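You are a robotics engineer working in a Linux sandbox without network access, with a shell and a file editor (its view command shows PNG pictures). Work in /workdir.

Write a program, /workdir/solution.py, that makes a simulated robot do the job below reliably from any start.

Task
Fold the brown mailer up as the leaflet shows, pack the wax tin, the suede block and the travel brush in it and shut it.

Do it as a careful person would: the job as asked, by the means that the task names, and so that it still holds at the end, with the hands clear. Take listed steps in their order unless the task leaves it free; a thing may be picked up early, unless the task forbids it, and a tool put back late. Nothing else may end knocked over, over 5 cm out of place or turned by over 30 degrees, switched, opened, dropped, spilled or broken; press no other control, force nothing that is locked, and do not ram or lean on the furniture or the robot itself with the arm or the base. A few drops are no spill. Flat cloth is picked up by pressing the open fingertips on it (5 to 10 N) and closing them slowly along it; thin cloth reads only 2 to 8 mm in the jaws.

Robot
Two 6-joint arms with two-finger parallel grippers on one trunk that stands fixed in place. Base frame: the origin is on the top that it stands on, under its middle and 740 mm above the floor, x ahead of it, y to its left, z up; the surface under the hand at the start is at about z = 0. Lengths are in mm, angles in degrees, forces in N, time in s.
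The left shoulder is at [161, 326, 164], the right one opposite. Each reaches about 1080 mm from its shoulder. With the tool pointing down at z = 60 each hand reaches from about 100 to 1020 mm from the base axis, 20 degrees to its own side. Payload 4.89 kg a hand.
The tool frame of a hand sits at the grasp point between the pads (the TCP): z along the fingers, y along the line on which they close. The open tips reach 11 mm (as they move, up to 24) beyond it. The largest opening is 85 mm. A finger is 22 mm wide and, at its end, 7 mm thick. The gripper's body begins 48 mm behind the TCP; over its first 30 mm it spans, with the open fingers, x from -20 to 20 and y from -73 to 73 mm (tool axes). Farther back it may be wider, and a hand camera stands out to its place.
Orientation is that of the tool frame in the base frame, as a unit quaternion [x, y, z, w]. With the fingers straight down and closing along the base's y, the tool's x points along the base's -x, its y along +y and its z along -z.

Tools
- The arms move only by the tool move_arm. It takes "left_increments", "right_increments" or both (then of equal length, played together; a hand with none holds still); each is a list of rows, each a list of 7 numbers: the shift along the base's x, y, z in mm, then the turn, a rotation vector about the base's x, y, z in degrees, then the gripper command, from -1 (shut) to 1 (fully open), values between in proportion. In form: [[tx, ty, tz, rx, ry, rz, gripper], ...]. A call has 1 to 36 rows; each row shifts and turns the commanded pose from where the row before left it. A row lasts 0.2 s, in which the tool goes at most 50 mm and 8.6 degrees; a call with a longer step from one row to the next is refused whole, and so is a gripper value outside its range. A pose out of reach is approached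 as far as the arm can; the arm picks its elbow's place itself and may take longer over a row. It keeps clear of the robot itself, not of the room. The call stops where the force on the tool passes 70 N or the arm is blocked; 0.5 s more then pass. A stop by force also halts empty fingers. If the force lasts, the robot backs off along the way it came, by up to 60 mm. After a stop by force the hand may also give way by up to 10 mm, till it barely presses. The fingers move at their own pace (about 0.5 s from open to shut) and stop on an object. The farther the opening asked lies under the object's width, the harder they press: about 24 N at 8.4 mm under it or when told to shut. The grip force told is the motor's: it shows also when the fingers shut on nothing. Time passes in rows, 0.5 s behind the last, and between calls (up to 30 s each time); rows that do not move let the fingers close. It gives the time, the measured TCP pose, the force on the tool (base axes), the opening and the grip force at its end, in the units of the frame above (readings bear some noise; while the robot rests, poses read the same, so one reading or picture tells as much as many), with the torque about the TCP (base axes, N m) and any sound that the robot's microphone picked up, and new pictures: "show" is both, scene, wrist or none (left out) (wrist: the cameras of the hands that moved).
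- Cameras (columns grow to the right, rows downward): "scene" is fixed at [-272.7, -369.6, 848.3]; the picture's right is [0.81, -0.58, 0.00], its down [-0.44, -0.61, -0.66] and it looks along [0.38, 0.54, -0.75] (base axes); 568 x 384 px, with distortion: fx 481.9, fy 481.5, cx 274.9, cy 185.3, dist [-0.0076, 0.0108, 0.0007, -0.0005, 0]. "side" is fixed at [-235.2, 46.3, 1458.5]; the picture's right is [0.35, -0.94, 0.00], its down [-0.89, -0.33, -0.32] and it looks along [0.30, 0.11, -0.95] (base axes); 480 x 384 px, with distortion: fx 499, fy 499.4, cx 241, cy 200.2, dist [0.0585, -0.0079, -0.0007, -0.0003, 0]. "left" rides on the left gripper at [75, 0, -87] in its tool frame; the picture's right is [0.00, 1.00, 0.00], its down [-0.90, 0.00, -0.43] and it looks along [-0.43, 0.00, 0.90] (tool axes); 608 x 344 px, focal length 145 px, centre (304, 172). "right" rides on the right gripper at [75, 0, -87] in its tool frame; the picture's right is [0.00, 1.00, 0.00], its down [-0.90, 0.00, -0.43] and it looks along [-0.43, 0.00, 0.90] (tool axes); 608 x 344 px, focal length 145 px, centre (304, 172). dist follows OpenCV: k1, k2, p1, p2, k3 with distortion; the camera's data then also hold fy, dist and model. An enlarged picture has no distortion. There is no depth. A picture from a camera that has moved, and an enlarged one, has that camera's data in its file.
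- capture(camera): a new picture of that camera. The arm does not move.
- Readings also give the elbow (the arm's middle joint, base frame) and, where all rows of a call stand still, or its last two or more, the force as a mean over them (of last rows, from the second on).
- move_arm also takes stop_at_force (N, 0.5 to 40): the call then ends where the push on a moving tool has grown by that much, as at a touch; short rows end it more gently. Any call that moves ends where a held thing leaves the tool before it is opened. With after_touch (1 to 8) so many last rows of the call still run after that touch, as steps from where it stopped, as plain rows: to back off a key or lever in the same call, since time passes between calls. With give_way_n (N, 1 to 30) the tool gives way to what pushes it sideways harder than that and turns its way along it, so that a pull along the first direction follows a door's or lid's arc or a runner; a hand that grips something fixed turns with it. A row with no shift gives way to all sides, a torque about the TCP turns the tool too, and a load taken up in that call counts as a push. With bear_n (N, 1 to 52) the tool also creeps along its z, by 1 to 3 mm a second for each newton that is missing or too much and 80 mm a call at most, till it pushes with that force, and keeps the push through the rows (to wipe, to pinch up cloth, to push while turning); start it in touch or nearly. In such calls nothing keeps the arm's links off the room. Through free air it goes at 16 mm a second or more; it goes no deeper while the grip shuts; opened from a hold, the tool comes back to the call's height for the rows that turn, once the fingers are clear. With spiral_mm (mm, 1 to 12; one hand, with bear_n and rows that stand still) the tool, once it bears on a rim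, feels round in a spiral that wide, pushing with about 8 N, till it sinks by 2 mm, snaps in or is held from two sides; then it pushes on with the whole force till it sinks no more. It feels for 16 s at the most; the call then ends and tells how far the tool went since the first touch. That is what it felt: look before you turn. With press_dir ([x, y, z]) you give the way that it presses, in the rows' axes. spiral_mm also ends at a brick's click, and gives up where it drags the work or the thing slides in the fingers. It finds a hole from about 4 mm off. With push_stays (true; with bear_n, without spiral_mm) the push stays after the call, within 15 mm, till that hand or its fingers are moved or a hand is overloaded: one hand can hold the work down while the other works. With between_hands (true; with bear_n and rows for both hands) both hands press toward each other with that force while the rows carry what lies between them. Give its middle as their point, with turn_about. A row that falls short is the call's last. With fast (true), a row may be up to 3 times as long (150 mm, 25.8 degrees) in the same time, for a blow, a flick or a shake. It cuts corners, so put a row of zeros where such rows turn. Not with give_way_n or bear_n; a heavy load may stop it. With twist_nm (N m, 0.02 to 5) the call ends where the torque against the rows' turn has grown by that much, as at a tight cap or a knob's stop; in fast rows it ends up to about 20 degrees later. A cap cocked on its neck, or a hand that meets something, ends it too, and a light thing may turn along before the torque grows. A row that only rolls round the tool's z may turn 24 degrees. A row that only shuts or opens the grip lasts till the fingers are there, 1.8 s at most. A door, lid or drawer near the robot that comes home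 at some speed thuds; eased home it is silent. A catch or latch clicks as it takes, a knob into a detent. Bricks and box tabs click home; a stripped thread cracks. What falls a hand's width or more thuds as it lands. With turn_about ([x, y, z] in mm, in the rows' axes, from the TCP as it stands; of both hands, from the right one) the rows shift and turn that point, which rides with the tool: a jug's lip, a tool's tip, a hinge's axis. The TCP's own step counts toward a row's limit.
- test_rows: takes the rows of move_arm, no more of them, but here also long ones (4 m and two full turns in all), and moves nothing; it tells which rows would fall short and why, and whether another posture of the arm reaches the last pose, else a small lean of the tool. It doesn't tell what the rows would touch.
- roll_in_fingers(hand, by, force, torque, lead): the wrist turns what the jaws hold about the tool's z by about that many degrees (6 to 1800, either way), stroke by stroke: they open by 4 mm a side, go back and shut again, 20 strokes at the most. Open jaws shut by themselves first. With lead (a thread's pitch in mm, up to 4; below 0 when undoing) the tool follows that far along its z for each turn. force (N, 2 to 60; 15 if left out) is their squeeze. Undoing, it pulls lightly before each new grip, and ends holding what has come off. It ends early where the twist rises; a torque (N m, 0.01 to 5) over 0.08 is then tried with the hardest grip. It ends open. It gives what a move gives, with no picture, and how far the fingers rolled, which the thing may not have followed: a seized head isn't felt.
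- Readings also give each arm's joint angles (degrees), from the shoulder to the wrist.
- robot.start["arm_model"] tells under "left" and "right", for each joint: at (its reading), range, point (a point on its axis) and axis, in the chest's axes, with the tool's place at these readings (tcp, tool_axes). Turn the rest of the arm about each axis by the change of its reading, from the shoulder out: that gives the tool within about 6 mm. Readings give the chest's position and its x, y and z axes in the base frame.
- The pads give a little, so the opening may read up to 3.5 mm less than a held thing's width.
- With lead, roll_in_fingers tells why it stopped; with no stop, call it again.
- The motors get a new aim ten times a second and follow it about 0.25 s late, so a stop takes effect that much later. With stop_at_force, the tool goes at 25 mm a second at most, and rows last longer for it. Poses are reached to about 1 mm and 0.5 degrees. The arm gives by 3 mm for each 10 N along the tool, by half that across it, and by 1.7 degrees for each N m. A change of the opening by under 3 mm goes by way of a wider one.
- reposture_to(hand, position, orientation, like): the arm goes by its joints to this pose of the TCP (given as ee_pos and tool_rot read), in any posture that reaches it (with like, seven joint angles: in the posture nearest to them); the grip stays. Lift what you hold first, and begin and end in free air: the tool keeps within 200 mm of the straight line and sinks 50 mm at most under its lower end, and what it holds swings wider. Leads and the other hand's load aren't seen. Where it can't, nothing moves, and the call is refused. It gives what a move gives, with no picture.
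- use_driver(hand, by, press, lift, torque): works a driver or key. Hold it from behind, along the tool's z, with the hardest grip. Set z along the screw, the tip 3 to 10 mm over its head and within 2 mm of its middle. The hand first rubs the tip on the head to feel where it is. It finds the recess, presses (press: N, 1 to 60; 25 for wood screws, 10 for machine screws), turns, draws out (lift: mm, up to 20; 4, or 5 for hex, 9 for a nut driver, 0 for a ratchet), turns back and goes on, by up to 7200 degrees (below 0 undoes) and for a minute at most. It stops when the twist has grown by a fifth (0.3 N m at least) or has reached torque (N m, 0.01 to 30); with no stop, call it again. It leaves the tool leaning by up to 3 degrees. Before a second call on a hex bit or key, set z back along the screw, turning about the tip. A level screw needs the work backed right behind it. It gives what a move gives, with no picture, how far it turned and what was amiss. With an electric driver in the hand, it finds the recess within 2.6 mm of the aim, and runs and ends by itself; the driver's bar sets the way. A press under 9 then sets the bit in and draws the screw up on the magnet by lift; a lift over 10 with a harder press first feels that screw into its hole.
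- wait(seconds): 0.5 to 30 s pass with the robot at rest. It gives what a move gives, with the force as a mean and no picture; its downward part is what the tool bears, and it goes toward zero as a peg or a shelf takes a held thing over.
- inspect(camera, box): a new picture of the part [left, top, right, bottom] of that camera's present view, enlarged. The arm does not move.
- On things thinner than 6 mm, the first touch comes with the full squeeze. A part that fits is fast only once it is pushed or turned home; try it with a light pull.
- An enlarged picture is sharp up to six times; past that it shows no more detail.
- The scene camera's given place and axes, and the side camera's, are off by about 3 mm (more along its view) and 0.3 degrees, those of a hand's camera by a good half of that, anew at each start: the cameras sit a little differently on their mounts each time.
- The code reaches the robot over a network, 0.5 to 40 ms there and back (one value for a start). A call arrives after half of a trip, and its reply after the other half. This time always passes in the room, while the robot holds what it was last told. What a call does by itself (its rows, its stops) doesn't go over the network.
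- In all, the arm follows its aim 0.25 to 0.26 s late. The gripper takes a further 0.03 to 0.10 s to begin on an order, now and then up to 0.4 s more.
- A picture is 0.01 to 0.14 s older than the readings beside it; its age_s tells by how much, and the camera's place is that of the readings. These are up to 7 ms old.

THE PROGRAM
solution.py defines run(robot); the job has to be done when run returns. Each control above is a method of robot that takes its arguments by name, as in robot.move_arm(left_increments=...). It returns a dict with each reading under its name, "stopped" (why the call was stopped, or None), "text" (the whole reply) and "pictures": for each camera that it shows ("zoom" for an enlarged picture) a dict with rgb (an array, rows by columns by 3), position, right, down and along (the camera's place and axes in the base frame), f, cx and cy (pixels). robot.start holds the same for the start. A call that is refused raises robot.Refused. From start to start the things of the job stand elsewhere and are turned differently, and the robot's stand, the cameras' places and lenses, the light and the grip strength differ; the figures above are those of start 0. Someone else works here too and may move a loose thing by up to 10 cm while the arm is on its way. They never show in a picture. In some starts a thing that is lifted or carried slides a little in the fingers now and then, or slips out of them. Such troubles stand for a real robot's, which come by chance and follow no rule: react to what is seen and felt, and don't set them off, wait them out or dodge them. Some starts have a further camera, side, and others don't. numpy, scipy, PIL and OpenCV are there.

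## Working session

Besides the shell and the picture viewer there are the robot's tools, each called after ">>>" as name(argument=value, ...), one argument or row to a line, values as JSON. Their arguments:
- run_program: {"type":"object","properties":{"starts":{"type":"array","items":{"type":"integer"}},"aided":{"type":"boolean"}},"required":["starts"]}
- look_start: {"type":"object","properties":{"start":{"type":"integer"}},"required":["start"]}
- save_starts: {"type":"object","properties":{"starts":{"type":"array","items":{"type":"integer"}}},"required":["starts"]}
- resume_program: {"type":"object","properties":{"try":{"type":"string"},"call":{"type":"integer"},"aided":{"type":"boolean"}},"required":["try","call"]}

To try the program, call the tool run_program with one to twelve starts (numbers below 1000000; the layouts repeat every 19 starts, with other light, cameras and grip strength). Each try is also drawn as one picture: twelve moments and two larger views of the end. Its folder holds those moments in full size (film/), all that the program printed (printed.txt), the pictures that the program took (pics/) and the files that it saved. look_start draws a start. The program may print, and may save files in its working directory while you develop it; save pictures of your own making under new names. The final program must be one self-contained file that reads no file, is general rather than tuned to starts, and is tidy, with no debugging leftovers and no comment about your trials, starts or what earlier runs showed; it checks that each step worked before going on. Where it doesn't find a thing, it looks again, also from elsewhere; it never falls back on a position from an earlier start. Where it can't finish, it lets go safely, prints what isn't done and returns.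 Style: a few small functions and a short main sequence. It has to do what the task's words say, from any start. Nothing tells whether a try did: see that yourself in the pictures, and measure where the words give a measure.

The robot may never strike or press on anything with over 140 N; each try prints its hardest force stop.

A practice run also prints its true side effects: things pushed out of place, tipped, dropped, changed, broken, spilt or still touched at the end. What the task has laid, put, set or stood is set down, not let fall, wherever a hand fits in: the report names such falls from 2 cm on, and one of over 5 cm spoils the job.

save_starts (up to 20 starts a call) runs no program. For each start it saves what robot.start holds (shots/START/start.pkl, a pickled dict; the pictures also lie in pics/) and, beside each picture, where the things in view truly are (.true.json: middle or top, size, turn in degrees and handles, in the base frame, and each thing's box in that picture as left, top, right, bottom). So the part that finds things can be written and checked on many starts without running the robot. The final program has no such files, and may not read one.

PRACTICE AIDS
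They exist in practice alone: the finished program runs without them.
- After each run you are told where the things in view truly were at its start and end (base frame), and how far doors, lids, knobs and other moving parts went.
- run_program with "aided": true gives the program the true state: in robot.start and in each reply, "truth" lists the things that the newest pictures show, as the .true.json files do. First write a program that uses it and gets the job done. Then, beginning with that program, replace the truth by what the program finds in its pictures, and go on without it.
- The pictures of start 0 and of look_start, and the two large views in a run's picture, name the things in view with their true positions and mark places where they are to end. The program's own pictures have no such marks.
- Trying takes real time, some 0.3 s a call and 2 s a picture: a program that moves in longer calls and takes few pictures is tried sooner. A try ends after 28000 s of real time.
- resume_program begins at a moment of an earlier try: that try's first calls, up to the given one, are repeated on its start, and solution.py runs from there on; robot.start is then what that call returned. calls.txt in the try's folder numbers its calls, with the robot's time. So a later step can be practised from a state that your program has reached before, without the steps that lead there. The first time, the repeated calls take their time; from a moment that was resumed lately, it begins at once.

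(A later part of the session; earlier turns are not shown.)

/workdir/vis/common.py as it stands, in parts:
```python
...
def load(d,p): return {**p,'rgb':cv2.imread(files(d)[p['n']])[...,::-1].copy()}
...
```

>>> resume_program(
  try="069_start2025",
  call=389,
  aided=true,
)

```text
start 2025: the program ran to its end; ended at 770 s after 20 calls; force stops 0; side effects: none; picture: runs/070_start2025/film.png
truly, at the start (base frame, mm): brown mailer middle [222.0, -91.0, 1.0], turned 87.0 degrees; wax tin middle [122.0, 287.0, 9.0], turned 106.0 degrees; brown mailer inside top [218.0, -90.0, 2.0], turned 87.0 degrees; suede block middle [248.0, -439.0, 8.0], turned 70.0 degrees; travel brush middle [22.0, 124.0, 11.0], turned 173.0 degrees; brown mailer right front ear middle [305.0, 10.0, 1.0], turned to -0.0 degrees (shut 90.0, open 0.0); brown mailer front wall middle [301.0, -95.0, 1.0], turned to -0.0 degrees (shut 90.0, open 0.0); brown mailer left front ear middle [295.0, -199.0, 1.0], turned to -0.0 degrees (shut 90.0, open 0.0); brown mailer right wall top middle [230.0, 59.0, 1.0], turned to -0.0 degrees (shut 90.0, open 0.0); brown mailer right inner wall middle [231.0, 92.0, 1.0], turned to -0.0 degrees (shut 90.0, open 0.0); brown mailer right outer wall middle [228.0, 26.0, 1.0], turned to -0.0 degrees (shut 90.0, open 0.0); brown mailer left inner wall middle [213.0, -273.0, 1.0], turned to -0.0 degrees (shut 90.0, open 0.0)
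truly, at the end (base frame, mm): brown mailer middle [253.0, -12.0, 1.0], turned -91.0 degrees; wax tin middle [235.0, -40.0, 11.0], turned 146.0 degrees; brown mailer inside top [257.0, -12.0, 2.0], turned -91.0 degrees; suede block middle [281.0, -25.0, 10.0], turned 90.0 degrees; travel brush middle [256.0, 19.0, 13.0], turned 2.0 degrees; brown mailer back wall middle [301.0, -12.0, 32.0], turned to 91.2 degrees (shut 90.0, open 0.0); brown mailer lid middle [253.0, -12.0, 61.0], turned to 91.2 degrees (shut 90.0, open 0.0); brown mailer front wall middle [201.0, -11.0, 31.0], turned to 83.2 degrees (shut 90.0, open 0.0); brown mailer tuck flap middle [206.0, -11.0, 31.0], turned to 88.2 degrees (shut 90.0, open 0.0); brown mailer left back ear middle [281.0, 71.0, 30.0], turned to 89.4 degrees (shut 90.0, open 0.0); brown mailer right back ear middle [279.0, -96.0, 30.0], turned to 89.4 degrees (shut 90.0, open 0.0); brown mailer left lid wing middle [255.0, 65.0, 38.0], turned to 92.4 degrees (shut 90.0, open 0.0); brown mailer right lid wing middle [253.0, -88.0, 38.0], turned to 92.3 degrees (shut 90.0, open 0.0); brown mailer left wall top middle [254.0, 72.0, 63.0], turned to 86.8 degrees (shut 90.0, open 0.0); brown mailer right wall top middle [252.0, -96.0, 63.0], turned to 85.5 degrees (shut 90.0, open 0.0); brown mailer left inner wall middle [254.0, 69.0, 33.0], turned to 92.6 degrees (shut 90.0, open 0.0)
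truly, parts that move: brown mailer right front ear turns from 90 (shut) to 0 (open) degrees: -0 at the start, -26.1 to 93.6 on the way, 89.4 at the end; brown mailer front wall turns from 90 (shut) to 0 (open) degrees: -0 at the start, -0 to 148.6 on the way, 83.2 at the end; brown mailer left front ear turns from 90 (shut) to 0 (open) degrees: -0 at the start, -26.1 to 94.4 on the way, 89.4 at the end; brown mailer right wall top turns from 90 (shut) to 0 (open) degrees: -0 at the start, -0 to 89.3 on the way, 85.5 at the end; brown mailer right inner wall turns from 90 (shut) to 0 (open) degrees: -0 at the start, -0.2 to 125.8 on the way, 93.9 at the end; brown mailer right outer wall turns from 90 (shut) to 0 (open) degrees: -0 at the start, -0 to 90.4 on the way, 89.6 at the end; brown mailer left inner wall turns from 90 (shut) to 0 (open) degrees: -0 at the start, -0 to 125.2 on the way, 92.6 at the end; brown mailer left outer wall turns from 90 (shut) to 0 (open) degrees: -0 at the start, -0 to 90.4 on the way, 89.6 at the end
frame [203.4   1.4  65.3] -89.19798676278526
start [ 0.3 -0.3 -0.3] [ 0.2 -0.  -0.3] [-12.  -34.  149.3] [  9.7 107.2  48.9] [253.0, -12.0, 1.0] -91.0 {'back wall': 91.2, 'lid': 91.2}
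pressed [-0.2  1.1  0.1] [-0.6  0.7  0.5] [-11.5 -35.5  61.5] [  9.8 107.3  48.8] [253.0, -12.0, 1.0] -91.0 {'back wall': 91.2, 'front wall': 83.2, 'tuck flap': 88.2, 'lid': 91.2}
in -60 [-1.  -0.3 -0.9] [-0.  -0.1 -0.7] [-12.2 -61.8  42.2] [  9.8 107.3  48.8] [253.0, -12.0, 1.0] -91.0 {'back wall': 91.2, 'lid': 91.2, 'front wall': 83.2, 'tuck flap': 88.2}
  out [-0.3  0.7 -0.4] [-0.2  0.3  0.4] [-12.7 -81.   42.9] [  9.7 107.3  48.8] [253.0, -12.0, 1.0] -91.0 {'back wall': 91.2, 'lid': 91.2, 'front wall': 83.2, 'tuck flap': 88.2}
in -58 [ 0.6  0.3 -0.2] [ 1.1 -0.2  0.3] [-13.  -59.9  43. ] [  9.7 107.3  48.8] [253.0, -12.0, 1.0] -91.0 {'back wall': 91.2, 'front wall': 83.2, 'lid': 91.2, 'tuck flap': 88.2}
  out [0.1 0.1 0.6] [-0.2  0.9  0.2] [-12.8 -79.9  43.7] [  9.8 107.3  48.8] [253.0, -12.0, 1.0] -91.0 {'back wall': 91.2, 'lid': 91.2, 'front wall': 83.2, 'tuck flap': 88.2}
in -56 [-0.5 -0.6  0.8] [ 0.5  0.6 -0.7] [-12.7 -56.9  43.5] [  9.8 107.3  48.8] [253.0, -12.0, 1.0] -91.0 {'back wall': 91.2, 'front wall': 83.2, 'lid': 91.2, 'tuck flap': 88.2}
  out [ 0.1 -0.1 -0.3] [-0.2  0.8 -0.6] [-13.3 -81.8  43. ] [  9.7 107.3  48.8] [253.0, -12.0, 1.0] -91.0 {'back wall': 91.2, 'lid': 91.2, 'front wall': 83.2, 'tuck flap': 88.2}
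in -54 [-0.2  0.4 -0.2] [ 0.7 -0.3  0.1] [-13.5 -55.1  43.9] [  9.7 107.3  48.8] [253.0, -12.0, 1.0] -91.0 {'back wall': 91.2, 'front wall': 83.2, 'lid': 91.2, 'tuck flap': 88.2}
  out [-0.2 -0.6  0. ] [-1.5  0.2  0.6] [-14.1 -80.9  43.9] [  9.7 107.3  48.8] [253.0, -12.0, 1.0] -91.0 {'back wall': 91.2, 'lid': 91.2, 'front wall': 83.2, 'tuck flap': 88.2}
```

```bash
cd /workdir && cp final_068.py solution.py && md5sum solution.py
```

```text
6983c8451cc4d631f661833978a7cb79  solution.py
```

```bash
cd /workdir && cmp solution.py runs/069_start2049/solution.py && cmp solution.py runs/068_start2012/solution.py && echo "solution.py is the tested file"; timeout 100 python3 - <<'E'
import glob,json,os
for d in sorted(glob.glob('runs/06[89]_start*')):
    ps=[p for p in sorted(glob.glob(d+'/pics/*.json')) if ('left' in p or 'right' in p) and 'true' not in p]
    R=[(int(os.path.basename(p)[:3]),json.load(open(p))['position']) for p in ps]
    ns={n for n,_ in R}
    high=[n for n,p in R if p[2]>375 and n>25]
    single=[n for n,p in R if n-1 not in ns and n+1 not in ns and n>0]
    print(d[-4:],'overview',high,'close looks',single)
E
```

```text
solution.py is the tested file
2012 overview [58, 230, 248, 263] close looks [11, 13, 218, 220, 234, 236, 251, 253]
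2013 overview [59, 236, 250, 264, 278, 293] close looks [11, 13, 224, 226, 238, 240, 253, 255, 266, 268, 281, 283]
2014 overview [38, 54, 96, 269, 284, 299] close looks [11, 13, 26, 29, 42, 45, 257, 259, 272, 274, 287, 289]
2015 overview [38, 74, 163, 296, 310, 328, 346, 349, 350, 352, 353, 358, 359, 361, 362, 367, 368, 370, 371] close looks [11, 13, 27, 29, 286, 288, 299, 301, 314, 316, 332, 334, 356, 365]
2016 overview [38, 74, 250, 264, 280, 303] close looks [11, 13, 26, 28, 239, 241, 253, 255, 268, 270, 283, 285, 289, 291, 293]
2017 overview [26, 46, 62, 95, 264, 278, 293, 306, 307, 309, 310, 325] close looks [12, 14, 32, 35, 37, 51, 53, 252, 255, 267, 269, 282, 284, 297, 299, 313, 315]
2018 overview [44, 80, 249, 265, 280] close looks [11, 13, 26, 28, 32, 35, 238, 240, 253, 255, 268, 270]
2019 overview [38, 54, 89, 262, 277, 289, 290, 292, 293, 308, 322] close looks [11, 13, 26, 29, 42, 45, 250, 252, 265, 267, 280, 282, 298, 300, 310, 312]
2020 overview [58, 229, 243, 258, 274, 288] close looks [11, 13, 217, 219, 232, 234, 247, 249, 262, 264, 276, 278]
2021 overview [38, 56, 92, 262, 277, 297] close looks [11, 13, 26, 29, 44, 46, 250, 252, 265, 267, 281, 283, 285, 287]
2022 overview [40, 75, 283, 298, 313, 330] close looks [11, 13, 27, 29, 267, 269, 271, 273, 286, 288, 301, 303]
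2023 overview [38, 76, 248, 262, 276, 290, 305] close looks [11, 13, 26, 28, 234, 236, 238, 250, 252, 265, 267, 278, 280, 293, 295]
2024 overview [60, 247, 261, 276, 294, 309] close looks [12, 14, 235, 237, 250, 252, 264, 267, 280, 282, 284, 286, 298, 300]
2025 overview [67, 70, 115, 305, 319, 336, 350, 365, 379] close looks [11, 13, 293, 295, 307, 309, 323, 325, 339, 341, 353, 355, 367, 369]
2026 overview [40, 76, 245, 259, 275, 290] close looks [11, 13, 28, 30, 129, 131, 235, 237, 248, 250, 263, 265, 278, 280]
2027 overview [38, 54, 89, 287, 302, 317] close looks [11, 13, 26, 28, 42, 44, 275, 277, 290, 292, 305, 307]
2028 overview [71, 74, 118, 309, 324, 342, 356, 369] close looks [11, 13, 297, 299, 312, 314, 327, 329, 345, 347, 358, 360]
2029 overview [37, 83, 86, 130, 288, 302, 316, 330, 347, 361] close looks [12, 14, 26, 28, 277, 280, 290, 292, 305, 307, 318, 320, 334, 336, 349, 351]
2030 overview [41, 57, 62, 72, 120, 123, 164, 320, 335, 351, 365, 380] close looks [11, 13, 26, 29, 31, 45, 47, 309, 311, 324, 326, 340, 342, 355, 357, 368, 370]
2044 overview [67, 71, 115, 275, 290, 308, 322, 337, 350] close looks [11, 13, 263, 266, 279, 281, 295, 297, 310, 312, 325, 327, 339, 341]
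2046 overview [41, 57, 92, 258, 277, 292] close looks [11, 13, 28, 30, 45, 47, 246, 248, 261, 263, 265, 267, 280, 282]
2047 overview [68, 72, 117, 293, 313, 328, 345, 359, 372] close looks [11, 13, 281, 283, 295, 297, 299, 302, 304, 316, 318, 332, 334, 348, 350, 357, 359, 361, 363]
2048 overview [44, 90, 93, 137, 294, 307, 321, 335, 352, 366] close looks [11, 13, 28, 30, 282, 284, 296, 298, 311, 313, 323, 325, 339, 341, 354, 356]
2049 overview [38, 55, 61, 71, 119, 122, 165, 323, 338, 354, 368, 382] close looks [11, 13, 27, 29, 44, 46, 311, 313, 326, 328, 342, 344, 357, 359, 371, 373]
```

```bash
cd /workdir && python3 - <<'E'
import glob,os,cv2,numpy as np
rows=[]
for d,ns in (('068_start2017',(299,306,307,313,315)),('068_start2019',(282,289,290,298,300)),('069_start2047',(295,297,299,302,304)),('068_start2016',(283,285,289,291,293))):
    row=[]
    for n in ns:
        p=glob.glob(f'runs/{d}/pics/{n:03d}_*.png')[0]
        t=cv2.imread(p)[20:260,164:444].copy(); cv2.putText(t,d[-4:]+' '+os.path.basename(p)[:-4],(2,14),0,0.5,(0,255,255),1); row.append(t)
    rows.append(np.hstack(row))
cv2.imwrite('/tmp/slips.png',np.vstack(rows))
E
```

```text
(no output)
```

View /tmp/slips.png

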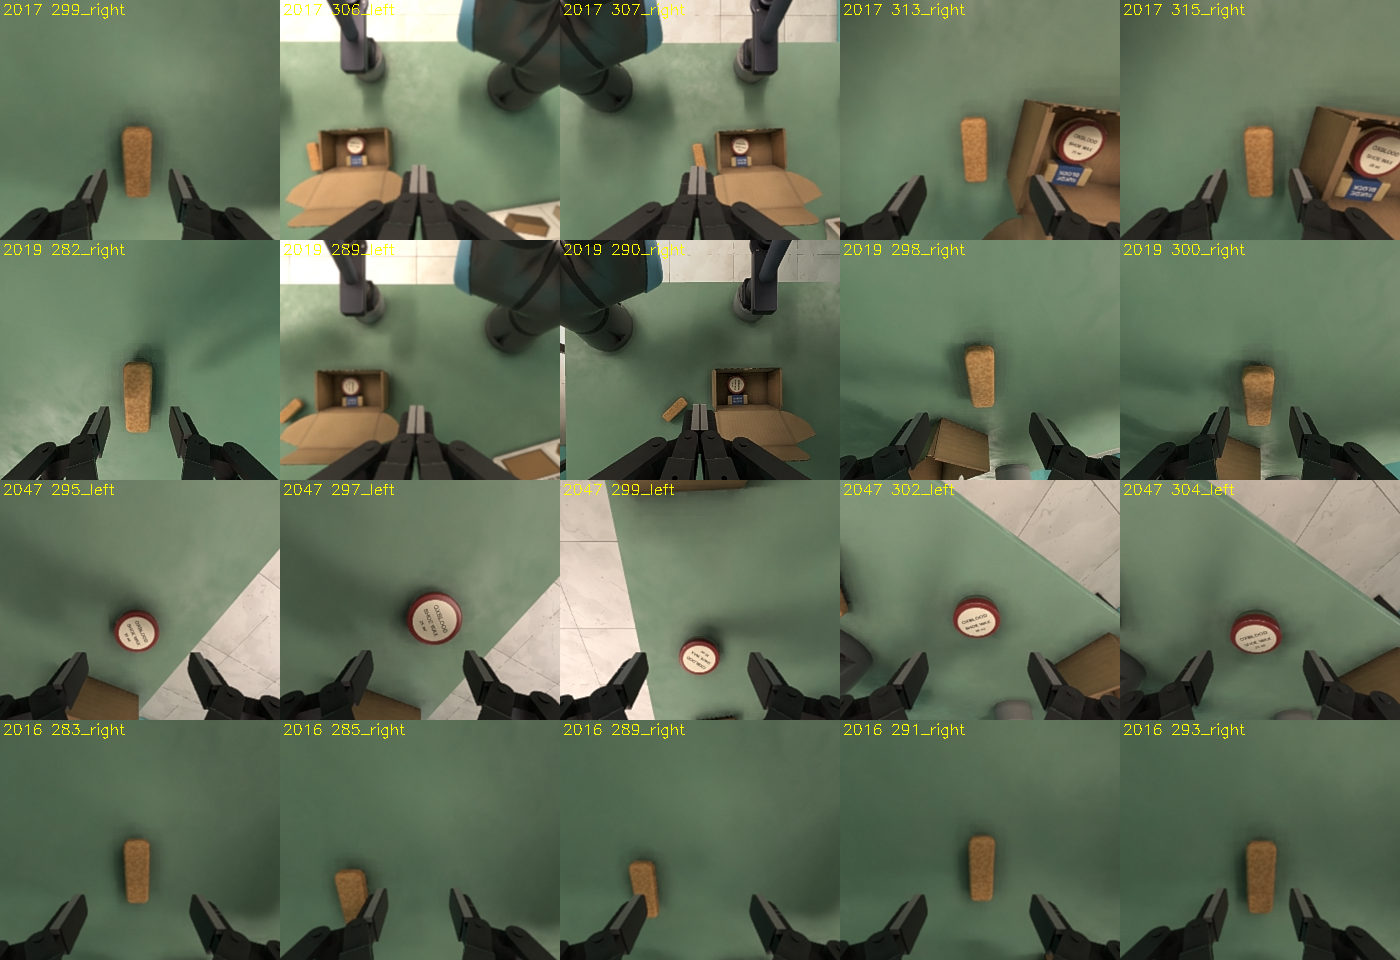

